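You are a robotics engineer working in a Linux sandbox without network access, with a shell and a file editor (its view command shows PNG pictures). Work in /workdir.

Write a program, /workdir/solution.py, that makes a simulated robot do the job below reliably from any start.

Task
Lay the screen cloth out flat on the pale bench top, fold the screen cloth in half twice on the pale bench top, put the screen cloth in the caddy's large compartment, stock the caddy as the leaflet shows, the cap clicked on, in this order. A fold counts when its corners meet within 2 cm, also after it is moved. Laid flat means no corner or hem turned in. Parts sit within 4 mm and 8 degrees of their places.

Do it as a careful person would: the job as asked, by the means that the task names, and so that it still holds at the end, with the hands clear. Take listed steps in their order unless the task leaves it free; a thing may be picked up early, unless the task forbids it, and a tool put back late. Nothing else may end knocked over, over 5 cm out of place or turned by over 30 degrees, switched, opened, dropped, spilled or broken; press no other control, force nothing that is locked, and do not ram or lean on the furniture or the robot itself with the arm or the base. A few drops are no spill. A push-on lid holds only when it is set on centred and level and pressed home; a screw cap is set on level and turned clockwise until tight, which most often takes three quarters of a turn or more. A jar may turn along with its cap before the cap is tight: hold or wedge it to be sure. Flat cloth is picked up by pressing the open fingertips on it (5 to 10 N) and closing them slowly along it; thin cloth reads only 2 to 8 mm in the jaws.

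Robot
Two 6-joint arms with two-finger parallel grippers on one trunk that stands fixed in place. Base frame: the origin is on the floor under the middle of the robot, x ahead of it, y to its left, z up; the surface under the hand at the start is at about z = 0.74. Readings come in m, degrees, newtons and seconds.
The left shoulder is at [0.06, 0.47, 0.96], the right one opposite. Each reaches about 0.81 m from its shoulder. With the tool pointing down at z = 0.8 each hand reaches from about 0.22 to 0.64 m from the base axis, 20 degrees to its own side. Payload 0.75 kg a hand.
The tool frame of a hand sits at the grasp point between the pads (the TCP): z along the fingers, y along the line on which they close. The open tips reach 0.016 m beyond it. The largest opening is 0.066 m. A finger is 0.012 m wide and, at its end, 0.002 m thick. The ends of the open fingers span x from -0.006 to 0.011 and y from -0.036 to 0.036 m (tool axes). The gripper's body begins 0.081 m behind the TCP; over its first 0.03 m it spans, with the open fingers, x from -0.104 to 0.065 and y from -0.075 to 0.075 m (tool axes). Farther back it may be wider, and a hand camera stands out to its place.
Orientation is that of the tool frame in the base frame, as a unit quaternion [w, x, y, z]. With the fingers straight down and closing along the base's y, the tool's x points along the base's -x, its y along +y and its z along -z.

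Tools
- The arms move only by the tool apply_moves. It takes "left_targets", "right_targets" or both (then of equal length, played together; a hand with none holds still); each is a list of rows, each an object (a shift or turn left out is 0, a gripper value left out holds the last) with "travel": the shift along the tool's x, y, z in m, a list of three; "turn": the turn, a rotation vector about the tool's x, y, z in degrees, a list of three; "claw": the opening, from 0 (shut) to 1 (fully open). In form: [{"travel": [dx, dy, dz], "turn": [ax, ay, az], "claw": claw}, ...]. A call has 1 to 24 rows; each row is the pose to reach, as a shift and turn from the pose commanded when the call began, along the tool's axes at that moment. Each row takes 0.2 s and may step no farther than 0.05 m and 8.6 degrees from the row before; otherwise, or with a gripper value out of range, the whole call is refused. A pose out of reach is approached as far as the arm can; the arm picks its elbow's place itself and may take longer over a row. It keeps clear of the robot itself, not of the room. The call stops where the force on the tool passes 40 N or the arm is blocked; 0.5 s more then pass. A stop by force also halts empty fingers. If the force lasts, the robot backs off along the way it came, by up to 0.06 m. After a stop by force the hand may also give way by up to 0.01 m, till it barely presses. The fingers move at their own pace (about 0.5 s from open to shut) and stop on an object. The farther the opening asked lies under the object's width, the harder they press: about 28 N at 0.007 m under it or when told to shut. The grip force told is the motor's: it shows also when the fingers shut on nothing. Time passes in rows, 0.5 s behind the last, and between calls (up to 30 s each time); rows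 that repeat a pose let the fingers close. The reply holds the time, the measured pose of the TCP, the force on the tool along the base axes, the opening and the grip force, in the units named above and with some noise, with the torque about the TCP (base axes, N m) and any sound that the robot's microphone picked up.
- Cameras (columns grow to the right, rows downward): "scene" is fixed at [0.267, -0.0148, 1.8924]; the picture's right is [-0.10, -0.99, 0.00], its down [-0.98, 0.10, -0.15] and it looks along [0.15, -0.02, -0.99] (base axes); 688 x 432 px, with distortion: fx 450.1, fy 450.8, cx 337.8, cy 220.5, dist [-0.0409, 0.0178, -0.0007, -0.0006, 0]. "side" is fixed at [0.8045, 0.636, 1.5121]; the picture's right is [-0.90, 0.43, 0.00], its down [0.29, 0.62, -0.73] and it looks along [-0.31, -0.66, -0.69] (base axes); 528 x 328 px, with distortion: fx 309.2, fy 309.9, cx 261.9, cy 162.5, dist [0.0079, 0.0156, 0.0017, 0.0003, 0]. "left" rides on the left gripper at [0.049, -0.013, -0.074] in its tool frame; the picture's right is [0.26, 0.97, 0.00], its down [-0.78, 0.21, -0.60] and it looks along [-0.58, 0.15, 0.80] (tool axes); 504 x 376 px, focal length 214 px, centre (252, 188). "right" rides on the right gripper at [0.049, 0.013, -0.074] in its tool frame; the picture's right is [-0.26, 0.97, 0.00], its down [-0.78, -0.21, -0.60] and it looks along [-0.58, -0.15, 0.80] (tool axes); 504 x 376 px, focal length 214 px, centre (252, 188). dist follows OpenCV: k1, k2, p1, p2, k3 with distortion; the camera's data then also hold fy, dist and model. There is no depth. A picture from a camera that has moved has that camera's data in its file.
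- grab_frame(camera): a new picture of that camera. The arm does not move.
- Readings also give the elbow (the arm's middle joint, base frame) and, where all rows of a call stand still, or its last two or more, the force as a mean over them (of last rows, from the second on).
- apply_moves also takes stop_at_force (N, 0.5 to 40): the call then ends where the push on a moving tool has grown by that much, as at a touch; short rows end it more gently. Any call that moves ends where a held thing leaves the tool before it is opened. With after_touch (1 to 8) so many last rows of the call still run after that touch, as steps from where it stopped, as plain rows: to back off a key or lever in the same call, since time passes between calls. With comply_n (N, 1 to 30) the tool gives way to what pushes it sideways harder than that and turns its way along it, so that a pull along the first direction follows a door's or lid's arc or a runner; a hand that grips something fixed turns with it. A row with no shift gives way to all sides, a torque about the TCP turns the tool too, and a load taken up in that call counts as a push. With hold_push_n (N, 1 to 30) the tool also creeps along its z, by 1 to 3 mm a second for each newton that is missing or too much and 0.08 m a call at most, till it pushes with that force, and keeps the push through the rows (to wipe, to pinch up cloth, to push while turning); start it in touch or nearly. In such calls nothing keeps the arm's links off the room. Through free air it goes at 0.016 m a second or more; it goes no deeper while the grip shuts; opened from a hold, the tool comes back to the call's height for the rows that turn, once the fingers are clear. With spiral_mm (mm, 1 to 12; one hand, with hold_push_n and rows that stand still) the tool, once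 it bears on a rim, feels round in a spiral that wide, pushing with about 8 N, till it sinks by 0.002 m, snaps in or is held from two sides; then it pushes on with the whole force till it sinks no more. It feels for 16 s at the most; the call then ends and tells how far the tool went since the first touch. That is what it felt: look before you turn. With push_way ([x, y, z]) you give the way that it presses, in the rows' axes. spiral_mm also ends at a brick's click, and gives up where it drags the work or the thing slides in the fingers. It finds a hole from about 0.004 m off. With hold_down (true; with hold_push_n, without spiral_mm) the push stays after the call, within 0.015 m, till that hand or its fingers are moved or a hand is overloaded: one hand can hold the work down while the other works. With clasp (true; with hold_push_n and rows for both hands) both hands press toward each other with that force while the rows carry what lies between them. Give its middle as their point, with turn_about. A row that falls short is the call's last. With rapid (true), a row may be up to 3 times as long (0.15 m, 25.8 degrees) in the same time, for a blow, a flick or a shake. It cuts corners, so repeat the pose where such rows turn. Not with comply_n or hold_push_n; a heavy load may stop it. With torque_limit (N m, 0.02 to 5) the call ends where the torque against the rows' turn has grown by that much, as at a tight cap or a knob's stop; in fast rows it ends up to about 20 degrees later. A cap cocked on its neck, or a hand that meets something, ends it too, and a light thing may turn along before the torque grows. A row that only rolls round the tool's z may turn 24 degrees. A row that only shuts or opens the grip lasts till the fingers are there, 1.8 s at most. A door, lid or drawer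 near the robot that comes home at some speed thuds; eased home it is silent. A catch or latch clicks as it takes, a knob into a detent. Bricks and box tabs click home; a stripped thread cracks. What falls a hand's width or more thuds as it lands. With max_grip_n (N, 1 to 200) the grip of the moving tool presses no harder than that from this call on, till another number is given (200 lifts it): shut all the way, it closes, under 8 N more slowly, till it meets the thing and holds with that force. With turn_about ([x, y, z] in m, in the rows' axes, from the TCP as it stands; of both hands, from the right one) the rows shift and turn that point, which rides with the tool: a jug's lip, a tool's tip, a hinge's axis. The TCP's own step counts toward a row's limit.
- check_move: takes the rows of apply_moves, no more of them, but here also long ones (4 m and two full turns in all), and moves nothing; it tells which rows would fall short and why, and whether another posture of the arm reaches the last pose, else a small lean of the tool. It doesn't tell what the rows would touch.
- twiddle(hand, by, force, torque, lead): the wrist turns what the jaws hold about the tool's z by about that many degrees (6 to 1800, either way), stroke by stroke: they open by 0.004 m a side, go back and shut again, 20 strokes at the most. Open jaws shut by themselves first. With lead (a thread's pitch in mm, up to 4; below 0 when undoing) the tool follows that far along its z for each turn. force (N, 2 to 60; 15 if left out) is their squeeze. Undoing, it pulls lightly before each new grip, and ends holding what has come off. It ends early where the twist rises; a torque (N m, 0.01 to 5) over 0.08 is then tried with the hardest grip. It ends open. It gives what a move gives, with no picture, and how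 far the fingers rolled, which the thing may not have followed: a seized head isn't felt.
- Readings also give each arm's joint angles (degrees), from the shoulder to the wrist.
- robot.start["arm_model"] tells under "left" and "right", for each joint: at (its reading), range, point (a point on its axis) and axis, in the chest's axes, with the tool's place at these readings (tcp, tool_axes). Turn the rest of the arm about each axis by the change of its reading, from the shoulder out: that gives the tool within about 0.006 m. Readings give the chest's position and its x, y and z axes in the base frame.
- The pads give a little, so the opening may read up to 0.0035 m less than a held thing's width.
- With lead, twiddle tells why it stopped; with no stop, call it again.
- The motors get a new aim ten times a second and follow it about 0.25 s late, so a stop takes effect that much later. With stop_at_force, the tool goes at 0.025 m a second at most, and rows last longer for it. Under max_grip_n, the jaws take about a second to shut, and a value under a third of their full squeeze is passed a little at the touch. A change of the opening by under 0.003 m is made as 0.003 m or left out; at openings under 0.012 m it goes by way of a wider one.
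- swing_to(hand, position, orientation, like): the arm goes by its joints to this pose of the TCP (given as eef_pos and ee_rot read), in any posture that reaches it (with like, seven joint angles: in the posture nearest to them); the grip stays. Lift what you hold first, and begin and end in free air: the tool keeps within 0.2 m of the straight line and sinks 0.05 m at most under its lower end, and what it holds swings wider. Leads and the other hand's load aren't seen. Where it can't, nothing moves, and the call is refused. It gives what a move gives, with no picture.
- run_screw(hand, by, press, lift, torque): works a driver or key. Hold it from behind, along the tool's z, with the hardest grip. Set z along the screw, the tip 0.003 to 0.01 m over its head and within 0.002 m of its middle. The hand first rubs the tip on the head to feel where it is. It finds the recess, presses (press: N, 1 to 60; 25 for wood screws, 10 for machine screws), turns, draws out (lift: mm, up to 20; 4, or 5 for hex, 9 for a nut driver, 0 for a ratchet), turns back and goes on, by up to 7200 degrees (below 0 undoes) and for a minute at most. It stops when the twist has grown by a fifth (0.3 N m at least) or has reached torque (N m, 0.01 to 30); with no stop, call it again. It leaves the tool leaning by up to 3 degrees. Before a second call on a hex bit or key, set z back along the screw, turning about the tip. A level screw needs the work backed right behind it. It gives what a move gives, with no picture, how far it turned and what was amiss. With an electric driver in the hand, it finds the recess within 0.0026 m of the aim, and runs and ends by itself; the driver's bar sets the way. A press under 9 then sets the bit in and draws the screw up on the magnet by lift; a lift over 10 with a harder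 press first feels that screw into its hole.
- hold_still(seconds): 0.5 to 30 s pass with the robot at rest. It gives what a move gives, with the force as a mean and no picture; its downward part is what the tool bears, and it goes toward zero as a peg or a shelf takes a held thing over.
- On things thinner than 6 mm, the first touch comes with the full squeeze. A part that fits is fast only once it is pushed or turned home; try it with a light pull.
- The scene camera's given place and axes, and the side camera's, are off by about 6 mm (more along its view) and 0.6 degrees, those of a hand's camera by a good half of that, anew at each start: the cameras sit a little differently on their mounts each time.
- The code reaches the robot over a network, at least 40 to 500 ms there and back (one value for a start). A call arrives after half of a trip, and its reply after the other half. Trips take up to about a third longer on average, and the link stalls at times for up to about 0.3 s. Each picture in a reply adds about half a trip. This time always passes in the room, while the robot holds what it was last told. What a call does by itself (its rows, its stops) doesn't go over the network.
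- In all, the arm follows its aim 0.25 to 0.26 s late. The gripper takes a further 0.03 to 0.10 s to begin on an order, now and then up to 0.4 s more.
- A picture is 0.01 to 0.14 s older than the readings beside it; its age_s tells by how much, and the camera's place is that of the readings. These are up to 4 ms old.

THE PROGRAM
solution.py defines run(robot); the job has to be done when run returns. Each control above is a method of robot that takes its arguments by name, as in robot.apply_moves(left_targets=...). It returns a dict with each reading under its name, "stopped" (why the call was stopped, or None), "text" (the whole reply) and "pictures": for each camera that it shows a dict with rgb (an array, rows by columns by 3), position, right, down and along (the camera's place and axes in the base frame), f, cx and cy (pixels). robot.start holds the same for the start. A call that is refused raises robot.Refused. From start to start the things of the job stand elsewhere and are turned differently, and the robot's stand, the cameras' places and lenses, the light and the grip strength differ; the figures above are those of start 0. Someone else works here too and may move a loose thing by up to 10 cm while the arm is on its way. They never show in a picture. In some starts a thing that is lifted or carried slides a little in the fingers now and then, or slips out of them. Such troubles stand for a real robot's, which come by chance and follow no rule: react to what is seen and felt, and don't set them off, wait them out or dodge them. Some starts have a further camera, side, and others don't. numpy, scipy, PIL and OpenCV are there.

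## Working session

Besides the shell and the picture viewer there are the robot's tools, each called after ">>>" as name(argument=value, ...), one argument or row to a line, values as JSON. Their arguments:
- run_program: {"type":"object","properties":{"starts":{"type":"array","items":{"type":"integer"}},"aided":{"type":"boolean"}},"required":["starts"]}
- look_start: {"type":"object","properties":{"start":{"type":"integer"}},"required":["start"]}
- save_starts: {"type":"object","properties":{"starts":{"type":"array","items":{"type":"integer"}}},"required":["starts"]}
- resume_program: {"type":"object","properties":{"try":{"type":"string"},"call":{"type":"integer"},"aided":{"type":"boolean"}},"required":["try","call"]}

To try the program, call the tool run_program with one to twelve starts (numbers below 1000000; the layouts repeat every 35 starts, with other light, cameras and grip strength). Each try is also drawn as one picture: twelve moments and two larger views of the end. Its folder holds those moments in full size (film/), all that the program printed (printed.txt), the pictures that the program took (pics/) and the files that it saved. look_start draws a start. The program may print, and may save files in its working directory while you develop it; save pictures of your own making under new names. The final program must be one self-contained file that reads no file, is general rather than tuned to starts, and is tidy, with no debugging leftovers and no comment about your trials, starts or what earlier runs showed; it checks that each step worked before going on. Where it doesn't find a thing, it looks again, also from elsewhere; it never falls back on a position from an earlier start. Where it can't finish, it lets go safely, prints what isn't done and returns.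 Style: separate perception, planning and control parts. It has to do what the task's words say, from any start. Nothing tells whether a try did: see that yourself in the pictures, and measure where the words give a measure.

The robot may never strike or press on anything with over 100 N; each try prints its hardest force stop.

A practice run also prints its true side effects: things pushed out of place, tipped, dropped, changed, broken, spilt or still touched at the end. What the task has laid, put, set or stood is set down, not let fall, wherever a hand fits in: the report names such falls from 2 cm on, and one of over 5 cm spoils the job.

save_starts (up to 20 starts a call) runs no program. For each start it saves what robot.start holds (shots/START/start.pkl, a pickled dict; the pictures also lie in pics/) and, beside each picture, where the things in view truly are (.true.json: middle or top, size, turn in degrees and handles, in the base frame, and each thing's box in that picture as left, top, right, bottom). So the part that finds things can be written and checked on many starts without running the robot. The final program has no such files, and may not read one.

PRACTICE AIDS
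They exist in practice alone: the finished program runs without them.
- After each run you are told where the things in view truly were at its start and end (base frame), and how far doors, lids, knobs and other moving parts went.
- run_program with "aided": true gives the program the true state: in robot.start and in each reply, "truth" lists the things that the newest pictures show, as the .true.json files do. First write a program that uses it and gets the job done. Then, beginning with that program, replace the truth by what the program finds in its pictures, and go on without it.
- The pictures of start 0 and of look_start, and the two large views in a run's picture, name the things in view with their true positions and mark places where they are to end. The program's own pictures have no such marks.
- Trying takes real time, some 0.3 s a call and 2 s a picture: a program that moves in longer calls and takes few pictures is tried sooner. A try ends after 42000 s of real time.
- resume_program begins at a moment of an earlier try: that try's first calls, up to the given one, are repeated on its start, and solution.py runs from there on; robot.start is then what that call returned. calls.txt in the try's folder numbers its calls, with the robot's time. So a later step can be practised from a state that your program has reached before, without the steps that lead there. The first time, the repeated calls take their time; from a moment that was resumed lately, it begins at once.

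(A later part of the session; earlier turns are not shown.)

```bash
cd /workdir; cat src/33_plan_cloth.py src/34_plan_folds.py
```

```text
# ======================================================================================
# Planning: spreading the cloth
# ======================================================================================

DEEP_INSET, DEEP_OPENING = 0.052, 0.045       # of pinches that leave the hem beyond them flat
HEM_GAP = CLOTH_SIDE - 0.024      # between two pinches at the ends of a hem
TOWARDS = {180 + turn: (turn / 25) ** 2 for turn in range(-40, 41, 10)}
AWAY = {turn: (turn / 25) ** 2 for turn in range(-40, 41, 10)}


def tip_spot(cloth, tip, ridge, slack, inset):
    return Spot(cloth.points[tip] - inset * cloth.outward(tip), ridge, slack)


def hem_spots(cloth, tips, deeper):
    """Spots by two tips. At a square corner the pinch lies close to the side, clear of the hem between them."""
    ends = cloth.points[list(tips)]
    full = np.array([cloth.full_corner(tip) for tip in tips])
    ends = np.where(length(full - ends)[:, None] < 0.009, (full + ends) / 2, ends)
    along = unit(ends[1] - ends[0])
    inward = np.array([-along[1], along[0]]) * np.sign(np.cross(np.r_[along, 0], np.r_[cloth.middle - ends[0], 0])[2])
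    spots = []
    for tip, end, way in zip(tips, ends, (along, -along)):
        spot = tip_spot(cloth, tip, heading(along), 75, 0.027 + deeper)
        square = end + (0.013 + deeper / 3) * way + (0.023 + deeper) * inward
        spots.append(replace(spot, place=square) if cloth.depth(square)[0] > 0.009 else spot)
    return spots


def tip_doubt(cloth, tip):
    """What speaks against a tip of the outline being one of the cloth's corners."""
    near, far = cloth.angles(0.018)[tip], cloth.angles(0.045)[tip]
    return (max(near - 105, 0) / 18) ** 2 + (max(far - 100, 0) / 22) ** 2


def tip_pairs(cloth, last_held):
    """Pairs of tips with what speaks against them: the ends of a hem are best, opposite corners next."""
    pairs = []
    for tips in itertools.combinations(cloth.tips()[:8], 2):
        ends = cloth.points[list(tips)]
        span = length(ends[1] - ends[0])
        hem = ((span - 0.287) / (0.022 if span > 0.287 else 0.04)) ** 2 + min((cloth.bulge(*tips) / 0.025) ** 2, 2.5)
        diagonal = 3.5 + ((span - 0.4) / 0.07) ** 2 + 10 * (cloth.share > 0.62)
        held = (cdist(ends, last_held) < 0.06).any(1).sum()
        pairs.append((min(hem, diagonal) + sum(tip_doubt(cloth, tip) for tip in tips) + (0, 0.5, 8)[held], tips))
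    return sorted(pairs, key=lambda pair: pair[0])


def plan_two_hands(errors, bench, last_held, deeper):
    """The best two pinches for stretching the cloth; or None. Deeper inside a corner they take its upper layer only."""
    cloth, solids = bench.cloth, bench.solids()
    best = (7.0 if cloth.share < 0.35 else 10.0 if cloth.share < 0.62 else 14.0, None)
    for cost, tips in tip_pairs(cloth, last_held):
        for order in (tips, tips[::-1]) if cost < best[0] else ():
            for grips in itertools.islice(pinch_pairs(errors, hem_spots(cloth, order, deeper), solids), 6):
                total = cost + 0.3 * sum(grip.cost for grip in grips.values())
                if total < best[0] and paths_clear(raising_bar(errors, bench, grips)[0], solids):
                    best = total, grips
    log('pairs', [(round(float(c), 1), mm(cloth.points[t[0]]), mm(cloth.points[t[1]])) for c, t in tip_pairs(cloth, last_held)[:3]], 'best %.1f' % best[0])  #D
    return best[1]


def raising_bar(errors, bench, grips):
    """Paths that lift the cloth by two pinches and bring it before the robot, and the bar's key there."""
    key, twists = bar_between(grips, 0.035)
    top = np.array([bench.corner[0] / 2 + 0.31, bench.work_area().middle[1] / 2 + 0.05, BENCH_Z + 0.34, -90, key[4]])
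    halfway = np.r_[0.6 * key[:2] + 0.2 * (bench.cloth.middle + top[:2]), BENCH_Z + 0.2, key[3:]]
    return bar_paths(errors, [key, halfway, top], twists), top


def plan_bar_lay(errors, bench, key, twists, trail, tilts=(0, 0)):
    """Paths that take a cloth that hangs from two hands down to the bench, and their heading; None if there are none."""
    best = np.inf, None
    for cost, end, way in trail.sites(bench, SIDES, key[4])[:30]:
        keys = trail.keys(end, way, wrap(way, 180) - 90, key[4])
        over = np.r_[keys[0, :2], max(keys[0, 2], min(key[2], keys[0, 2] + 0.03)), keys[0, 3:]]
        last = bar_paths(errors, keys[[-1, -1]], twists, tilts) if cost < best[0] else None
        cost += sum((path[-1].axes[2, 1] / 0.08) ** 2 for path in last.values()) if last else np.inf
        if cost < best[0] and paths_clear(paths := bar_paths(errors, [key, over, *keys], twists, tilts), bench.solids()):
            best = cost, (paths, way)
            log('site', mm(end), way, 'cost %.1f' % cost)  #D
    return best[1]


def whole_hems(cloth, last_held):
    """The ends of the stretches of outline that look like whole hems, with what speaks against each; best first."""
    if cloth.share > 0.7:
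        frame = cloth.frame()
        hems = [(frame[[k - 1, k]], 0.0) for k in range(4)]
    else:
        hems = [(cloth.points[list(tips)], 1 + sum(tip_doubt(cloth, tip) for tip in tips))
                for tips in itertools.combinations(cloth.tips()[:8], 2)]
    rated = []
    for ends, doubt in hems:
        doubt += ((length(ends[1] - ends[0]) - 0.29) / 0.015) ** 2 + ((np.minimum(cloth.depth(ends), 0) / 0.02) ** 2).sum()
        doubt += (abs(cloth.depth(np.linspace(*ends, 9)[2:-2])).max() / 0.012) ** 2
        rated.append((doubt + 3.0 * (cdist(ends, last_held) < 0.09).any(1).all(), ends))
    return sorted(rated, key=lambda hem: hem[0])


def deep_spots(cloth, ends, tries):
    """Spots by the two sides, so far inside a hem that a flap of cloth is left beyond the fingers."""
    along = unit(ends[1] - ends[0])
    inward = unit(cloth.middle - ends[0] - along * (along @ (cloth.middle - ends[0])))
    spots = []
    for end, way in zip(ends, (along, -along)):
        places = end + (DEEP_INSET + 0.003 * tries) * inward + np.arange(-0.02, 0.06, 0.002)[:, None] * way
        inside = np.min([cloth.depth(places + off * inward) for off in (-0.02, 0, 0.02)], axis=0) > 0.015 + 0.004 * tries
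        spots += [Spot(place, heading(along), 15, DEEP_OPENING) for place in places[inside][:1]]
    return spots


def plan_deep_hold(errors, bench, last_held, tries):
    """Pinches well inside a hem that lies out whole; or None."""
    best, solids = (5.0, None), bench.solids()
    for doubt, ends in whole_hems(bench.cloth, last_held):
        spots = deep_spots(bench.cloth, ends, tries) if doubt < best[0] else []
        for order in (spots, spots[::-1]) if len(spots) == 2 else ():
            for grips in itertools.islice(pinch_pairs(errors, order, solids), 6):
                cost = doubt + 0.5 * sum(grip.cost for grip in grips.values())
                if cost < best[0] and paths_clear(raising_bar(errors, bench, grips)[0], solids):
                    best = cost, grips
    log('hems', [(round(float(c), 1), mm(e.mean(0))) for c, e in whole_hems(bench.cloth, last_held)[:4]], 'best %.1f' % best[0])  #D
    return best[1]


def presses_at(errors, bench, rim, inward, shift):
    """The ways for shut fingers to press on the cloth just inside a point of its rim and shift it, best first."""
    places = rim + np.arange(0.02, 0.1, 0.004)[:, None] * inward
    found, solids = [], bench.solids()
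    for place in places[bench.cloth.depth(places) > 0.017][:7:3]:
        for turn in (0, -40, 40, -80, 80) if len(found) < 3 else ():
            yaw = heading(place - SHOULDER[errors.side][:2]) + turn
            tilt = max(level_tilt(errors.side, at_height(at, BENCH_Z - 0.005), yaw) for at in (place, place + shift))
            options = (Pinch(place, yaw, tilt + more, 0.0, ((tilt + more) / 30) ** 2 + (length(place - rim) / 0.04) ** 2 + (turn / 200) ** 2)
                       for more in (0, 15, -15))
            found += itertools.islice((press for press in options if press.possible(errors, solids)
                                       and replace(press, place=place + shift).possible(errors, solids)), 1)
    return sorted(found, key=lambda press: press.cost)


def plan_draw(errors, bench, options):
    """The best of some options (cost, two points of the rim, the ways in from them, their shifts): its points,
    and the hands' presses and shifts; or None."""
    best = np.inf, None
    for (cost, *ends), order in itertools.product(sorted(options, key=lambda option: option[0]), (1, -1)):
        ways = [presses_at(errors[side], bench, *end) if cost < best[0] else [] for side, *end in zip(SIDES[::order], *ends)]
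        for pair in itertools.product(*ways):
            total, presses = cost + pair[0].cost + pair[1].cost, dict(zip(SIDES[::order], pair))
            if total < best[0] and both_fit(errors, presses):
                best = total, (ends[0], presses, dict(zip(SIDES[::order], ends[2])))
    return best[1]


def slack_lines(cloth):
    """Lines across the cloth that are too short, each with its lack. A pull along the weave cannot do harm,
    but a diagonal must not be drawn longer than the weave allows, or it rises in a ridge."""
    frame, weave = cloth.frame(), cloth.weave()
    spans = length(weave[:, :, 1] - weave[:, :, 0])
    diagonal = length(np.minimum(spans.max(1), CLOTH_SIDE - 0.002))
    lines = [(ends, CLOTH_SIDE - span) for ends, span in zip(weave.reshape(-1, 2, 2), spans.flat) if span < CLOTH_SIDE - 0.009]
    return lines + [(ends, min(lack, 0.06)) for ends in (frame[::2], frame[1::2]) if (lack := diagonal - length(ends[1] - ends[0])) > 0.006]


def plan_pull(errors, bench, in_vain):
    """How to pull the cloth taut along a slack line, unless such a line has been pulled in vain; or None."""
    options = []
    for (ends, lack), share in itertools.product(slack_lines(bench.cloth), (0.5, 0.3, 0.7, 0.1, 0.9)):
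        inward = unit(ends[::-1] - ends)
        shifts = -inward * (lack * np.array([[share], [1 - share]]) + 0.01)
        cramped = ((np.maximum(0.02 - room_at(bench, ends + shifts), 0) / 0.015) ** 2).sum()
        if all(abs(inward[0] @ unit(other[1] - other[0])) < 0.9 for other in in_vain):
            options.append((cramped + abs(share - 0.5) - lack / 0.008, ends, inward, shifts))
    log('slack', [(mm(e.mean(0)), round(float(heading(e[1] - e[0]))), round(1000 * l)) for e, l in slack_lines(bench.cloth)])  #D
    return plan_draw(errors, bench, options)


def pinning(grip, pin, outward, opening, lift):
    """The pose in which one fingertip is on the cloth at pin, and the other so far outwards and so high above it."""
    dip = np.degrees(np.arcsin(lift / opening))
    return replace(grip, place=pin + opening / 2 * outward).dipping(heading(-outward), dip).above(lift / 2)


def plan_stroke(errors, bench, corner):
    """How to take the curl out of a corner. One finger pins the cloth; the other sweeps out over the corner, comes down
    on its tip, and arches it the other way and back. Give the hand, its first grip, and its poses and openings; or None."""
    outward, solids = unit(corner - bench.cloth.middle), bench.solids()
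    width = np.clip(0.004 - 2 * bench.cloth.depth(corner)[0], 0.034, 0.058)
    pin, options = corner - (width + 0.006) * outward, []
    openings = np.r_[0.006 + (width - 0.006) * eased(9), [width] * 4, np.interp(range(1, 12), (0, 5, 6, 11), (width, 0.012, 0.012, width))]
    lifts = np.r_[np.minimum(0.2 * openings[:9], 0.0065), np.linspace(0.005, 0, 3), [0] * 12]
    for side in SIDES:
        for grip in pinches(errors[side], Spot(pin + width / 2 * outward, heading(outward) + 90, 15, width), solids):
            start = replace(grip, place=pin + 0.003 * outward, opening=0.006).dipping(heading(-outward), 11.5)
            if start.possible(errors[side], solids):
                options.append((side, start, [pinning(grip, pin, outward, *row) for row in zip(openings, lifts)], openings))
    return min(options, key=lambda option: option[1].cost, default=None)


def plan_peek(errors, bench, corner):
    """How to bring a hand's camera low over the cloth, looking out across a corner: the hand, its heading,
    and its poses above and below; or None."""
    options = []
    for turn, side, height in itertools.product((0, -15, 15), SIDES, (0.065, 0.095)):
        yaw = heading(corner - bench.cloth.middle) + turn
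        poses = hand_path(errors[side], [[*(corner - 0.085 * direction(yaw)), z, yaw, 32] for z in (SAFE_Z, BENCH_Z + height)])
        if poses and clearance(hand_balls(poses[1], FULL_OPENING), bench.solids()) > 0.005:
            twist = wrap(yaw - heading(corner - SHOULDER[side][:2]))
            cost = abs(slant(poses[1].point(CAMERA_PLACE[side]), corner, yaw) - 1.5) + abs(poses[1].axes[2, 1]) + abs(turn) / 50 + abs(twist) / 400
            options += [(cost, (side, yaw, *poses))] if cost < 1.2 else []
    return min(options, key=lambda option: option[0], default=(0, None))[1]


def plan_slide(errors, bench):
    """How to draw a flat cloth by its leading hem to where it has more room; or None."""
    frame, options = bench.cloth.frame(), []
    room = lambda shift: min(room_at(bench, bench.cloth.points + shift).min(), 0.015)
    for k, turn, way in itertools.product(range(4), (-45, 0, 45), (0.015, 0.03, 0.045)):
        corners = frame[[k - 1, k]]
        ahead = direction(heading(corners.mean(0) - bench.cloth.middle) + turn)
        if room(way * ahead) > room(0) + 0.005:
            options.append(((0.015 - room(way * ahead)) / 0.002 + abs(turn) / 45 + way / 0.03,
                            corners, unit(bench.cloth.middle - corners), np.array([(way + 0.008) * ahead] * 2)))
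    return plan_draw(errors, bench, options)


def sheet_shape(gap, hang, ahead=0.035):
    """The outline of a cloth that trails behind a bar: a triangle behind a long bar, else a rectangle."""
    half = gap / 2 + 0.012
    back = 0.03 if gap > 0.33 else half
    return [(ahead, half), (-hang, back), (-hang, -back), (ahead, -half)]


def on_floor(bench, spot):
    """The spot, raised if it lies in the caddy or on the tray."""
    return replace(spot, floor=BENCH_Z + 2 * LINING * (bench.floor_at(spot.place) > BENCH_Z))


def inner_spots(bench):
    """Spots well inside a cloth whose tips no hand can get at."""
    cloth = bench.cloth
    places = np.vstack([cloth.middle, (cloth.middle + cloth.points[::len(cloth.points) // 6]) / 2])
    return [on_floor(bench, Spot(place, 0, 90, 0.045)) for place in places[(cloth.depth(places) > 0.015) & (bench.floor_at(places) > 0)]]


def plan_one_hand(errors, bench, last_held, tries):
    """A pinch at a tip, and a path that lets the cloth hang from it and lays it out as a strip; or None."""
    cloth, solids, options = bench.cloth, bench.solids(), []
    tips = cloth.tips(widest=170)
    for tip, side in itertools.product(tips[:8], SIDES):
        spot = on_floor(bench, tip_spot(cloth, tip, heading(cloth.outward(tip)), 60, 0.025 + 0.006 * min(tries, 3)))
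        held_before = (length(last_held - spot.place) < 0.04).sum()
        merit = length(cloth.points[tip] - cloth.middle) / 0.05 - tip_doubt(cloth, tip) - 3 * held_before
        options += [(0.3 * grip.cost - merit, side, grip) for grip in pinches(errors[side], spot, solids)[:3]]
    for spot, side in itertools.product(inner_spots(bench) if not options else (), SIDES):
        options += [(grip.cost, side, grip) for grip in pinches(errors[side], spot, solids)[:1]]
    hang = 0.385
    for _, side, grip in sorted(options, key=lambda option: option[0]):
        trail = Trail(paying_out(hang, 0.012), [(0.02, 0), (-0.25, 0.07), (-hang, 0), (-0.25, -0.07)],
                      {-MIRROR[side] * way: ((way - 70) / 25) ** 2 for way in range(30, 101, 10)})
        for _, end, way in trail.sites(bench, [side])[:12]:
            top = at_height(cloth.middle, BENCH_Z + hang + 0.13)
            yaw = heading(end - SHOULDER[side][:2]) if abs(wrap(grip.yaw - heading(top - SHOULDER[side]))) < 100 else grip.yaw
            keys = trail.keys(end, way, yaw, 0)
            rising = [grip.key(0.035), grip.key(0.09), [*(grip.place + top[:2]) / 2, BENCH_Z + 0.2, grip.yaw, 0], [*top, yaw, 0],
                      [*(keys[0, :2] + top[:2]) / 2, top[2] - 0.02, yaw, 0]]
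            paths = {side: hand_path(errors[side], filled_in([*rising, *keys]))}
            if paths_clear(paths, solids):
                log('strip', side, mm(grip.place), round(grip.yaw), grip.tilt, mm(end), way)  #D
                return {side: grip}, paths
    return None


# ======================================================================================
# Planning: folding the cloth and taking it to the caddy
#
# For each fold both hands lift the cloth by the ends of the line on which it is to
# fold, so that the halves hang side by side, and lay it down trailing.
# ======================================================================================

FOLD_HANG, SPINE_HANG = 0.129, 0.126          # how far the cloth hangs below the fingertips in the first and the second fold
FOLD_OFFSET = 0.0015                          # of the grips from the middle: the half that comes to lie below falls short
RIDGE_LIFT = 0.015                            # how high the doubled cloth is drawn, so that it rises in a ridge,
RIDGE_DRAWS = (0.035, 0.026)                  # and how far
RIDGE_SPAN = 0.115                            # between the hands on that ridge
DOUBLED_SHAPE = [(0.045, 0.12), (0.02, 0.147), (-0.135, 0.147), (-0.135, -0.147), (0.02, -0.147), (0.045, -0.12)]      # with room to draw it
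SCOOP_WIDTHS = np.linspace(0.05, 0, 11)
# Stations of the hand that draws the folded cloth: how far to the left of the compartment's middle, how high, how far rolled
UP_TO_CADDY = [(0.23, 0.045, 45), (0.2, 0.013, 45)]
INTO_CADDY = [(0.11, 0.06, 45), (-0.03, 0.055, 45), (-0.058, 0.02, 32)]


def ways_about(best, ways):
    return {way: ((way - best) / 18) ** 2 for way in ways}


def drawing_out(hang):
    """Ways back from the end, and heights, along which a doubled cloth is drawn over the bench, taut, before it is lowered."""
    return [(hang + 0.095, hang + 0.012), (hang + 0.03, hang - 0.018), (0.088, hang - 0.034), (0.042, 0.058), (0.0, 0.012)]


def slipped_out(pose):
    return pose.shifted(-0.05 * pose.axes[:, 2])


def tipping_over(path, way, angle):
    """The path with the hand tipping over towards the heading way as it sinks, so that the fold in its fingers lies down."""
    shares = [np.clip((BENCH_Z + 0.1 - pose.tip[2]) / 0.08, 0, 1) for pose in path]
    turn = np.radians(angle) * np.r_[direction(way + 90), 0]
    return [Pose.with_tip(pose.tip, turn_matrix(share * turn) @ pose.axes) for pose, share in zip(path, shares)]


def tipped_far(errors, paths, way, solids):
    """The paths with each hand tipping over as far as it can."""
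    for side in SIDES[::-1]:
        for angle in range(45, 0, -5):
            option = {**paths, side: tipping_over(paths[side], way, angle)}
            whole = {hand: [*path, path[-1], slipped_out(path[-1])] for hand, path in option.items()}
            if all(reach_left(errors[side], pose) > 1 for pose in whole[side]) and paths_clear(whole, solids):
                paths = option
                log('tipped', side, angle)  #D
                break
    return paths


def plan_hang_and_lay(errors, bench, grips, lifted, trail, tilts=(0, 0)):
    """Paths that raise the cloth by two pinches, lifted so high already, and lay it down on a trail; and their heading."""
    key, twists = bar_between(grips, lifted)
    top = np.r_[key[:2], BENCH_Z + trail.steps[0][1] + 0.033, key[3:]]
    rising = bar_paths(errors, [key, top], twists, tilts)
    if paths_clear(rising, bench.solids()) and (lay := plan_bar_lay(errors, bench, top, twists, trail, tilts)):
        laying = tipped_far(errors, *lay, bench.solids())
        return {side: rising[side] + laying[side] for side in SIDES}, lay[1]
    return None


def second_fold_strain(bench, ends, way):
    """What it costs the hands to get at the line of the second fold, if the first is laid down at these places."""
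    left, right = (lean_to_reach(side, at_height(ends - back * direction(way), BENCH_Z)) for side, back in zip(SIDES, (0, 0.085)))
    room = np.min([solid.beside(ends + 0.09 * direction(way)) for solid in TRUNK + bench.standing()], axis=0)
    return sum(np.maximum(excess, 0) ** 2 for excess in ((left - 8) / 6, (right + 5) / 5, (0.11 - room) / 0.01))


def plan_first_fold(errors, bench):
    """Pinches at the two ends of a middle line of the flat cloth, paths that lay it down doubled, and their heading.
    It is laid aslant, so that both hands can get at the line of the second fold."""
    frame, options = bench.cloth.frame(), []
    middles = (frame + np.roll(frame, 1, 0)) / 2
    for ends in middles[[[0, 2], [2, 0], [1, 3], [3, 1]]]:
        along = unit(ends[1] - ends[0])
        line = ends + FOLD_OFFSET * direction(heading(along) + 90)
        spots = [Spot(end + 0.014 * way, heading(along), 0, 0.04) for end, way in zip(line, (along, -along))]
        options += itertools.islice(pinch_pairs(errors, spots, bench.solids()), 4)
    trail = Trail(drawing_out(FOLD_HANG), DOUBLED_SHAPE, ways_about(145, range(130, 171, 8)), partial(second_fold_strain, bench))
    for grips in sorted(options, key=lambda grips: sum(grip.cost for grip in grips.values())):
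        if lay := plan_hang_and_lay(errors, bench, grips, 0.035, trail):
            return grips, *lay
    return None


def beside_ridge(errors, grip):
    """From where the right hand comes to the ridge, past the left one."""
    return replace(grip, place=grip.place + 0.12 * direction(grip.yaw - 90)).hovering(errors)


def spine_grips(errors, bench, fold, inward):
    """The ways to take the line of the second fold, best first: the left hand's pinch by the first fold,
    and both hands' grips on the ridge that it has drawn. The hands lean apart to make room."""
    yaw, solids = heading(inward), bench.solids()
    for draw, roll, tilt in itertools.product(RIDGE_DRAWS, (0, -10), (30, 35, 25, 40, 45)):
        first = Pinch(fold + 0.015 * inward + FOLD_OFFSET * direction(yaw + 90), yaw, tilt, 0.046)
        drawn = first.place - draw * inward
        grips = {"left": replace(first, place=drawn), "right": Pinch(drawn + RIDGE_SPAN * inward, yaw, tilt - 37, 0.04, roll=roll)}
        if (first.possible(errors["left"], solids) and all(grip.possible(errors[side], solids) for side, grip in grips.items())
                and transit({"left": grips["left"].above(RIDGE_LIFT), "right": stowed("right")},
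                            {"right": beside_ridge(errors["right"], grips["right"])}, 0.25)):
            yield first, grips


def plan_second_fold(errors, bench):
    """The left hand's pinch, both hands' grips on the ridge, paths that lay the cloth down with its spine
    towards the caddy, and their heading."""
    near = bench.corner[0] + 0.18, max(bench.caddy.middle[1] + 0.29, -0.08)
    trail = Trail(drawing_out(SPINE_HANG), sheet_shape(0.125, 0.135), ways_about(-100, range(-131, -90, 8)),
                  lambda ends, _: (length(ends - near) / 0.08) ** 2)
    for first, grips in spine_grips(errors, bench, *bench.cloth.side_facing(bench.fold_faces)):
        if lay := plan_hang_and_lay(errors, bench, grips, RIDGE_LIFT, trail, [grip.tilt for grip in grips.values()]):
            log('F2 plan', mm(first.place), round(first.yaw), [g.tilt for g in grips.values()], [mm(p[-1].tip[:2]) for p in lay[0].values()], lay[1])  #D
            return first, grips, *lay
    return None


def slanted(place, height, way, roll):
    """The key for a hand that draws the cloth towards the heading way, rolled so that its fingers point back along it."""
    return [*place, BENCH_Z + height, way + 90, 0, -roll]


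def plan_spine_draw(errors, bench, stations, tries):
    """The poses in which the closing fingers take the middle of the spine, the lower one sliding under it, and a path
    that draws the cloth through the stations. It never hangs free, and the drag evens out its layers."""
    middle, inward = bench.cloth.side_facing(bench.fold_faces)
    spine, way, box = middle - bench.cloth.depth(middle)[0] * inward, heading(-inward), bench.compartment()
    for roll in (45, 40, 35, 30, 25):
        closing = [slanted(spine + (0.024 + 0.005 * min(tries, 2) - out) * inward, max(0.003 + up, 0.007), way, roll)
                   for out, up in np.outer(SCOOP_WIDTHS / 2, direction(roll))]
        keys = [slanted(box.place((0, across)), height, box.yaw - 90, min(roll, most)) for across, height, most in stations]
        paths = [hand_path(errors, rows) for rows in (closing, filled_in([closing[-1], slanted(spine, 0.05, way, roll), *keys]))]
        if all(paths_clear({errors.side: path}, bench.solids(), 0.002) for path in paths):
            log('carry plan', mm(spine), round(way), roll)  #D
            return paths
    return None


def open_corner(bench):
    """Where the four corners of the twice folded cloth meet."""
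    return bench.cloth.corner_towards(direction(heading(bench.fold_faces) + 135))[0]
```

```bash
cd /workdir/dev; python3 - <<'E'
from ed import sub
sub('src/24_bench.py',("""        self.berth = 0.045  ""","""        self.fold_leeway = 0.0                              # by how much the outline of the folded cloth may be too large
        self.berth = 0.045  """))
E
python3 build.py dbg.py t12.py; python3 -m pyflakes ../solution.py 2>&1 | head -20; cat a51.py; cat d25.py; cat dry.py | head -80
```

```text
python3.13: No module named pyflakes
from a23 import *
rows=[]
for f in glob.glob('/workdir/runs/*_start*/c*.pkl'):
    r=int(f.split('/')[3][:3])
    if r<64: continue
    d=pickle.load(open(f,'rb')); o=Outline(d['outline'])
    if not 0.21<o.share<0.31 or 'screen cloth' not in d['truth']: continue
    if not lies_folded(o,2,0.014): continue
    T=d['truth']['screen cloth']; C=np.array(T['own_corners'])*1000
    F=o.full_corners(); k=(F@direction(35)).argmax(); F=np.roll(F,-k,0)   # far-left, near-left, near-right, far-right
    s=length(F-np.roll(F,-1,0))*1000-147; dg=length(F[:2]-F[2:])*1000-207.9; miss=-o.depth(F)*1000
    lee=next(l for l in np.arange(-0.006,0.0151,0.0005) if lies_folded(o,2,l))*1000
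    rows.append((lee,f[14:-4],length(C[:,None]-C[None]).max(),length((C[:,None]-C[None])[...,:2]).max(),C[:,2].max()-C[:,2].min(),s,dg,miss,o.share*4,1000*T['top_z']-740,length(o.middle-d['caddy'][0])<0.1))
rows.sort(key=lambda r:r[0]); I=lambda a:' '.join('%3.0f'%x for x in a); seen=set()
pickle.dump(rows,open('f2rows.pkl','wb'))
for r in rows:
    key=(r[1][:11],round(r[2]),r[10])
    if key in seen or r[10]: continue
    seen.add(key); print('%4.1f %-21s gap %3.0f xy %3.0f dz %2.0f | %s | %s | %s | %.2f top %.0f'%(*r[:5],I(r[5]),I(r[6]),I(r[7]),r[8],r[9]))
from dry import *
for dx,dy,m in [(0,0,(0.42,-0.04)),(0.05,-0.05,(0.455,-0.05)),(-0.05,0.1,(0.38,-0.03))]:
    rig=make(); b=bench_at(dx,dy); b.cloth=rect(m,-110,0.15,0.15); b.fold_faces=S.direction(-110); S.draw_by_spine(rig,b,S.UP_TO_CADDY,True)
    b.cloth=rect((0.464+dx,-0.16+dy),-90,0.15,0.15); b.fold_faces=S.direction(-90); S.draw_by_spine(rig,b,S.INTO_CADDY)
print(open('log.txt').read())
# kinematic stand-in for catching bugs: imports /workdir/solution.py
import sys,os,importlib.util,numpy as np
os.makedirs('/tmp/dry',exist_ok=True); os.chdir('/tmp/dry'); open('log.txt','w').close()
sp=importlib.util.spec_from_file_location('S','/workdir/solution.py'); S=importlib.util.module_from_spec(sp); sys.modules['S']=S; sp.loader.exec_module(S)
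class Fake:
    class Refused(Exception): pass
    def __init__(s):
        s.p={k:S.stowed(k) for k in S.SIDES}; s.w={k:0.066 for k in S.SIDES}; s.t=0; s.C=[[0.28,0.03,0.741],[0.574,0.03,0.741],[0.574,-0.264,0.741],[0.28,-0.264,0.741]]; s.start=s.r()
    def r(s):
        d=dict(t=s.t,stopped=None,text='',truth=[dict(name='screen cloth',own_corners=s.C,top_z=0.75,lies_open=1)])
        for k in S.SIDES:
            p=S.forward(k,S.RIG[0].arms[k].aim) if S.RIG[0] and S.RIG[0].robot._r is s else s.p[k]
            d.update({k+'_eef_pos':p.place.tolist(),k+'_ee_rot':S.quaternion(p.axes),k+'_gripper_width':max(s.w[k],0.0032),k+'_contact_force':[0,0,0]})
        return d
    def apply_moves(s,**kw):
        for k in S.SIDES:
            rows=kw.get(k+'_targets')
            if rows:
                assert len(rows)<=24; n=len(rows)
                for r in rows: s.w[k]=r.get('claw',s.w[k]/0.066)*0.066
        s.t+=0.2*n+0.9; return s.r()
    def swing_to(s,**kw): s.t+=1.5; return s.r()
    def hold_still(s,seconds): s.t+=seconds; return s.r()
    def grab_frame(s,camera):
        p=S.stowed('left'); a=p.axes@S.CAMERA_AXES['left']
        return {**s.r(),'pictures':{camera:dict(rgb=np.zeros((376,504,3),np.uint8),position=p.place,right=a[:,0],down=a[:,1],along=a[:,2],f=214,cx=252,cy=188)}}
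def bench_at(dx=0,dy=0):
    b=S.Bench.__new__(S.Bench); b.corner=np.array([0.25+dx,0.48+dy]); b.tray=S.replace(S.TRAY,middle=np.array([0.33+dx,0.18+dy])); b.caddy=S.replace(S.CADDY,middle=np.array([0.5+dx,-0.435+dy])); b.cloth=None
    b.loose={S.BRUSH:S.resting(S.BRUSH,b.tray.middle,0.744)}; b.seated=[]; b.berth=0.045; b.failed={p:[] for p in S.PARTS}; b.fold_faces=None; return b
def rect(m,way,l,w): return S.Outline(np.array(m)+np.array([[l/2,w/2],[-l/2,w/2],[-l/2,-w/2],[l/2,-w/2]])@S.rot_z(way)[:2,:2].T)
_cf=S.Arm.command_for
def cf(a,pose):
    r=S.reach_left(a.errors,pose)
    if not r>=0: S.log('OUT OF REACH',a.side,S.mm(pose.tip),r)
    return _cf(a,pose)
S.Arm.command_for=cf
S.bear_down=lambda *a:None
def make():
    S.RIG[0]=None; rig=S.begin(Fake()); rig.scene_pose=S.stowed('left')
    for a in rig.arms.values(): a.in_step=True
    return rig
```

```bash
cd /workdir/dev; cat > und.py <<'E'
# poor man's undefined/unused name check
import ast,sys,builtins,re
src=open(sys.argv[1] if len(sys.argv)>1 else '/workdir/solution.py').read(); t=ast.parse(src)
defined=set(dir(builtins)); used={}
for n in ast.walk(t):
    if isinstance(n,(ast.FunctionDef,ast.ClassDef)): defined.add(n.name)
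    elif isinstance(n,ast.Name):
        if isinstance(n.ctx,ast.Load): used[n.id]=used.get(n.id,0)+1
        else: defined.add(n.id)
    elif isinstance(n,ast.arg): defined.add(n.arg)
    elif isinstance(n,ast.alias): defined.add((n.asname or n.name).split('.')[0])
    elif isinstance(n,ast.ExceptHandler) and n.name: defined.add(n.name)
print('undefined',[u for u in used if u not in defined])
attrs={n.attr for n in ast.walk(t) if isinstance(n,ast.Attribute) and isinstance(n.ctx,ast.Load)}
top=[]
for n in ast.walk(t):
    if isinstance(n,(ast.FunctionDef,ast.ClassDef)): top.append(n.name)
for n in t.body:
    if isinstance(n,ast.Assign): top+=[m.id for x in n.targets for m in ast.walk(x) if isinstance(m,ast.Name)]
    if isinstance(n,(ast.Import,ast.ImportFrom)): top+=[(a.asname or a.name) for a in n.names]
print('unused',[x for x in top if x not in used and x not in attrs and not x.startswith('__')])
for f in ast.walk(t):
    if isinstance(f,ast.FunctionDef):
        loads={n.id for n in ast.walk(f) if isinstance(n,ast.Name) and isinstance(n.ctx,ast.Load)}
        st={n.id for n in ast.walk(f) if isinstance(n,ast.Name) and isinstance(n.ctx,ast.Store)}|{a.arg for a in f.args.args}
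        u=[x for x in st-loads if x not in('_','self')]
        if u: print('unused local',f.name,u)
stores={n.attr for n in ast.walk(t) if isinstance(n,ast.Attribute) and isinstance(n.ctx,ast.Store)}
print('attrs never read',stores-attrs)
E
python3 und.py | head; python3 build.py final; python3 und.py; python3 build.py dbg.py t12.py; python3 a51.py | head -90
```

```text
undefined []
unused ['run', 'thing', 'rejoin', 'layer_order', 'run', 'nearest', 'brentq', 'os', 'NP', 'USE_TRUTH']
unused local thing ['rig']
unused local shot ['k', 'c']
unused local mid_hook ['bench']
unused local f1 ['tw']
attrs never read {'extra'}
-3.5 084_start41/c379_f19  gap  14 xy  14 dz 12 |   2   1  -0   2 |  -1   4 |   6   7   4   3 | 1.01 top 19
-3.5 104_start132/c1019_f59 gap  16 xy   9 dz 14 |   1  -0   1   2 |  -1   4 |   3   5   4   4 | 1.01 top 17
-3.5 084_start47/c830_f55  gap  13 xy   9 dz 11 |  -1  -0  -2   3 |  -4   4 |   3   5  -0   3 | 1.00 top 15
-3.5 104_start125/c402_f16 gap  13 xy  12 dz 10 |   2   1  -1   4 |  -1   4 |   6   5   3   4 | 1.01 top 15
-3.5 103_start71/c388_f17  gap  16 xy  16 dz  2 |   0   0  -2   3 |  -2   3 |   7   4   4   4 | 0.99 top 17
-3.5 084_start48/c364_f17  gap  16 xy  13 dz 12 |   2  -2  -3   3 |  -4   4 |   2   5   2   5 | 1.01 top 21
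-3.0 067_start42/c380_f19  gap  17 xy  17 dz  3 |   1   0  -0   3 |   1   1 |   5   3   5   2 | 1.01 top 17
-3.0 084_start44/c367_f20  gap  10 xy  10 dz  4 |   2  -2  -0   4 |  -1   4 |   5   4   2   4 | 1.01 top 14
-2.5 067_start42/c390_f20  gap  13 xy  12 dz  4 |   2  -1   0   6 |   1   3 |   6   3   4   4 | 1.01 top 16
-2.5 077_start52/c215_f0   gap  14 xy   9 dz 11 |  -1   0   1   4 |  -2   5 |   3   4   3   3 | 1.01 top 14
-2.5 084_start47/c841_f56  gap  12 xy   8 dz 11 |  -1  -0  -2   4 |  -5   5 |   2   5  -0   4 | 1.01 top 14
-2.5 103_start100/c331_f13 gap  13 xy  12 dz  7 |   4  -1  -3   4 |   2   1 |   7   3   4   1 | 1.02 top 14
-2.5 084_start51/c953_f61  gap  14 xy  13 dz  8 |   1   1   1   2 |  -2   5 |   7   6   3   5 | 1.01 top 18
-2.5 104_start138/c1163_f69 gap  18 xy  13 dz 16 |  -1   3  -1   3 |  -3   5 |   4   4   0   6 | 1.01 top 17
-2.5 104_start124/c313_f18 gap  16 xy  16 dz  5 |  -9   5   5   5 |  -0   5 |  -0   7   6   4 | 1.02 top 26
-2.0 083_start45/c530_f4   gap  16 xy  16 dz 13 |   1  -0   2   2 |  -0   4 |   3   3   4   2 | 1.02 top 14
-2.0 103_start101/c772_f50 gap  17 xy  16 dz  9 |   2   1   1   6 |   3   5 |   7   5   4   6 | 1.02 top 16
-2.0 103_start101/c743_f48 gap  21 xy  20 dz 20 |  -0  -1  -2   6 |   0   2 |   6   5   5   5 | 1.01 top 23
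-2.0 104_start112/c447_f23 gap  12 xy  12 dz  4 |   3  -0  -3   6 |   1   4 |   8   5   1   4 | 1.01 top 15
-1.5 103_start98/c460_f24  gap  26 xy  26 dz 10 |  -0   3  -1   4 |   5  -1 |   8   9   5   3 | 1.01 top 29
-1.5 103_start98/c472_f25  gap  19 xy  19 dz 11 |   2   3   0   5 |   5   3 |   9   9   5   7 | 1.02 top 26
-1.5 067_start49/c310_f10  gap  21 xy  17 dz 17 |   2   2  -2   5 |   4   1 |   5   4   5   1 | 1.03 top 18
-1.5 104_start132/c1053_f62 gap  11 xy   8 dz 10 |   1   1   2   6 |   3   5 |   4   4   5   5 | 1.02 top 16
-1.5 084_start47/c356_f18  gap  19 xy  14 dz 14 |   3   3  -1   6 |   1   6 |   6   7   2   3 | 1.02 top 19
-1.5 066_start32/c403_f14  gap  29 xy  28 dz 19 |   5  -0   1   4 |   1   5 |   4   9   4   3 | 1.02 top 23
-1.5 104_start138/c1175_f70 gap  13 xy  11 dz 11 |   0   3  -1   5 |  -1   6 |   4   4   1   6 | 1.02 top 17
-1.5 103_start71/c400_f18  gap  15 xy  15 dz  2 |  -0  -2  -2   7 |  -3   4 |   7   5   1   5 | 1.00 top 16
-1.5 104_start112/c459_f24 gap  10 xy  10 dz  4 |   2   1  -2   7 |   2   3 |   7   5   2   3 | 1.01 top 14
-1.5 067_start57/c674_f39  gap  17 xy  17 dz  6 |  -1   3  -0   2 |  -1   4 |   2   9   4   5 | 1.01 top 23
-1.0 065_start20/c265_f0   gap  14 xy  13 dz  6 |   4  -1  -1   7 |   4   2 |   8   5   6   2 | 1.03 top 17
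-1.0 084_start46/c329_f16  gap  21 xy  13 dz 17 |   4   1   0   4 |   3   4 |   7   5   4   5 | 1.03 top 21
-1.0 084_start46/c583_f34  gap  14 xy  10 dz 11 |   1   4   1   5 |   3   4 |   6   6   5   2 | 1.03 top 14
-1.0 104_start132/c1031_f60 gap  15 xy   7 dz 14 |  -0  -0  -1   7 |   1   3 |   5   3   4   5 | 1.02 top 17
-1.0 084_start48/c375_f18  gap  17 xy  15 dz 12 |   0   1  -0   6 |   1   3 |   3   4   3   4 | 1.03 top 18
-1.0 104_start122/c760_f43 gap  12 xy  10 dz  6 |   2   2   2   2 |  -2   7 |   4   4   3   4 | 1.02 top 19
-0.5 085_start43/c295_f0   gap  17 xy  17 dz  6 |   6   4  -4   5 |   4   4 |   5   8   7   0 | 1.03 top 22
-0.5 084_start64/c552_f25  gap  16 xy   8 dz 15 |   4   0   2   6 |   1   7 |   5   4   1   5 | 1.03 top 17
-0.5 104_start127/c549_f30 gap  10 xy   7 dz  8 |   7  -2   1   4 |   1   6 |   9   6   3   2 | 1.03 top 18
-0.5 084_start46/c594_f35  gap  13 xy   9 dz 11 |   3   3  -1   7 |   2   6 |   6   7   3   5 | 1.03 top 15
-0.5 077_start52/c226_f1   gap  12 xy   9 dz 11 |   0   2   0   8 |   0   7 |   4   5   3   4 | 1.02 top 14
-0.5 103_start101/c755_f49 gap  19 xy  19 dz 16 |  -0   1   0   8 |  -0   7 |   4   6   4   7 | 1.01 top 20
-0.5 103_start100/c350_f15 gap  14 xy  13 dz  9 |   4  -1  -2   8 |   1   5 |   6   5   1   4 | 1.02 top 15
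 0.0 084_start64/c563_f26  gap  17 xy   7 dz 16 |   3   4   0   4 |   2   6 |   4   3   3   3 | 1.03 top 17
 0.0 084_start50/c961_f64  gap  26 xy  26 dz 18 |   7  -1   1   6 |   2   7 |  10   4   3   6 | 1.03 top 19
 0.0 067_start52/c463_f21  gap  23 xy  22 dz  5 |   8   0  -2   5 |   6   1 |   8   4   3   0 | 1.03 top 15
 0.0 066_start26/c532_f23  gap  24 xy  12 dz 21 |  -0  -3   2   8 |   3   2 |   9   5   6   5 | 1.02 top 24
 0.0 067_start38/c449_f23  gap  25 xy  25 dz 11 |   2  -2   2   8 |   3   4 |   6   2   5   6 | 1.01 top 28
 0.5 084_start56/c731_f39  gap  25 xy  24 dz 17 |   3   3  -8  -0 |  -8   5 |   5  11   7   1 | 0.98 top 24
 0.5 066_start27/c348_f11  gap  14 xy  13 dz  8 |   7  -0  -1   7 |   6   3 |  11   3   4   4 | 1.03 top 12
 0.5 106_start108/c280_f0  gap  20 xy  20 dz  5 |   2  -0  -3   8 |   6  -2 |  11   2   2   6 | 1.01 top 18
 0.5 103_start71/c991_f62  gap  23 xy  20 dz 11 |   8  -1  -2   6 |   6   1 |  11   3   2   2 | 1.03 top 16
 0.5 067_start38/c459_f24  gap  24 xy  24 dz 10 |   0  -1   3   9 |   1   7 |   4   3   4   8 | 1.02 top 27
 0.5 104_start130/c572_f28 gap  21 xy  21 dz  6 |   0   1   5   7 |   3   6 |   7   4   2   6 | 1.04 top 23
 0.5 064_start20/c264_f0   gap  14 xy  14 dz  6 |   5  -2   1   9 |   7   2 |  11   5   6   3 | 1.03 top 16
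 1.0 084_start46/c340_f17  gap  20 xy  13 dz 17 |   4   1   0   9 |   3   7 |   7   7   3   7 | 1.04 top 21
 1.0 103_start93/c532_f31  gap  18 xy  16 dz  7 |   5   0  -1   9 |   5   4 |   9   5   3   3 | 1.04 top 15
 1.0 103_start93/c511_f29  gap  21 xy  20 dz  6 |   4  -2  -0   9 |   5   2 |  10   5   3   2 | 1.02 top 16
 1.0 103_start71/c979_f61  gap  22 xy  21 dz 10 |   9  -1  -3   3 |   5   1 |  12   4   3   3 | 1.02 top 19
 1.0 104_start130/c591_f30 gap  20 xy  20 dz  6 |   1   3   3   8 |   5   6 |   7   4   3   5 | 1.04 top 21
 1.5 068_start52/c233_f0   gap  33 xy  32 dz 15 |   7   3  -1   7 |   3   8 |   5  11   3   2 | 1.05 top 23
 1.5 066_start23/c539_f27  gap  14 xy  12 dz  8 |   9  -4  -1   9 |   5   4 |   8   8   6   1 | 1.05 top 18
 2.0 085_start43/c306_f1   gap  15 xy  15 dz  6 |   6   7  -2  10 |   5  10 |   7  10  10   2 | 1.05 top 19
 2.0 103_start72/c291_f10  gap  19 xy  19 dz  9 |   1  -3  -1  10 |   5   0 |  11   2   5   5 | 1.01 top 17
 2.5 103_start72/c303_f11  gap  16 xy  16 dz 10 |  -0  -1   1  11 |   2   5 |   8   5   4   5 | 1.03 top 17
 2.5 067_start52/c477_f23  gap  21 xy  21 dz  4 |   6   1  -0  11 |   5   8 |   6   6   2   5 | 1.03 top 16
 2.5 084_start43/c290_f12  gap  14 xy  13 dz  7 |   9   5  -1   6 |   3  10 |   6  12   6   2 | 1.06 top 23
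 3.0 084_start56/c742_f40  gap  22 xy  19 dz 17 |   3   2  -4   6 |  -6  11 |   7  14   4   4 | 1.01 top 21
 3.0 104_start124/c760_f48 gap  26 xy  25 dz 20 |   7  -3  -0  11 |   7   4 |  11  14   2   3 | 1.04 top 27
 3.5 104_start108/c280_f13 gap  21 xy  21 dz  4 |   6  -2  -0  12 |   6   5 |  11   2   2   8 | 1.04 top 16
 3.5 104_start124/c787_f52 gap  22 xy  21 dz 14 |   8   3  -2  11 |   8   6 |  14  14   5   1 | 1.04 top 25
 3.5 067_start57/c661_f38  gap  21 xy  21 dz  6 |  12   1  -4  11 |   3  11 |  10   8   4   6 | 1.05 top 13
 4.0 100_start43/c279_f0   gap  14 xy  13 dz  6 |  12  -1  -4   6 |  -1  10 |   6  12   5   2 | 1.03 top 26
 4.0 084_start43/c279_f11  gap  15 xy  13 dz  6 |  12  -2  -2   6 |  -1  11 |   6  15   4   3 | 1.04 top 24
 4.0 067_start38/c1070_f68 gap  28 xy  28 dz 23 |  -4   2  -0  12 |   3   4 |   9   8   6   4 | 1.03 top 24
 4.5 104_start108/c270_f12 gap  19 xy  19 dz  4 |   6  -0  -2  13 |   5   6 |  11   3   0   8 | 1.04 top 17
 4.5 067_start48/c320_f15  gap  15 xy  14 dz  6 |   4  -1  -2  13 |   8   2 |  11   4   4   4 | 1.03 top 17
 4.5 067_start48/c306_f13  gap  16 xy  15 dz  6 |   4  -3  -1  13 |   9   0 |  12   2   6   3 | 1.04 top 17
 5.0 104_start108/c253_f9  gap  22 xy  22 dz  4 |   6   0   1  13 |   6   8 |  12   3  -0   9 | 1.05 top 19
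 5.5 103_start70/c415_f22  gap  24 xy  24 dz  4 |  10  -2  -4  14 |  11   1 |  15   4   4   1 | 1.06 top 17
 5.5 102_start43/c292_f1   gap  15 xy  14 dz  6 |  12   5  -0   9 |   5  13 |   6  13   5   3 | 1.07 top 24
 6.0 104_start109/c980_f57 gap  24 xy  23 dz  8 |  14  -3   3  -0 |  -3  13 |   7  15  13   4 | 1.02 top 36
 6.0 104_start109/c967_f55 gap  23 xy  22 dz  7 |  14   3  -1   2 |   2  10 |   8  14  15   3 | 1.03 top 34
 6.0 102_start43/c317_f3   gap  11 xy  11 dz  5 |  14   5   1   6 |   5  14 |   7  14   6   2 | 1.07 top 24
 6.0 067_start54/c696_f37  gap  20 xy  20 dz  2 |  14 -10  -0   9 |  -2  10 |   9  15   4   4 | 1.02 top 26
 6.0 101_start43/c296_f2   gap  18 xy  16 dz  7 |  14   4  -6   6 |  -1  14 |   6  17   6   3 | 1.04 top 30
 6.5 068_start52/c244_f1   gap  16 xy  13 dz  9 |  10   0  -3  10 |  -2  14 |   4  15   2   5 | 1.05 top 18
 7.0 104_start124/c297_f17 gap  18 xy  18 dz  6 |   1  -1   2  15 |   8   4 |  10   3   5   6 | 1.03 top 28
 7.0 104_start124/c274_f13 gap  21 xy  21 dz  6 |   4   4   4  15 |  14   5 |  13   5   6   5 | 1.07 top 27
 7.0 104_start124/c777_f51 gap  23 xy  22 dz 17 |   5   3  -0  15 |   9   7 |  13  13   4   3 | 1.06 top 28
 7.5 067_start38/c1083_f70 gap  29 xy  27 dz 24 |  -0   2   1  16 |   4   9 |  10  10   6   6 | 1.04 top 25Traceback (most recent call last):
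  File "/workdir/dev/build.py", line 11, in <module>
    compile(s,'solution.py','exec')
    ~~~~~~~^^^^^^^^^^^^^^^^^^^^^^^^
  File "solution.py", line 2949
    try:
    ^^^
IndentationError: expected an indented block after 'except' statement on line 2948
Traceback (most recent call last):
  File "/workdir/dev/und.py", line 3, in <module>
    src=open(sys.argv[1] if len(sys.argv)>1 else '/workdir/solution.py').read(); t=ast.parse(src)
                                                                                   ~~~~~~~~~^^^^^
IndentationError: expected an indented block after 'except' statement on line 2948
```

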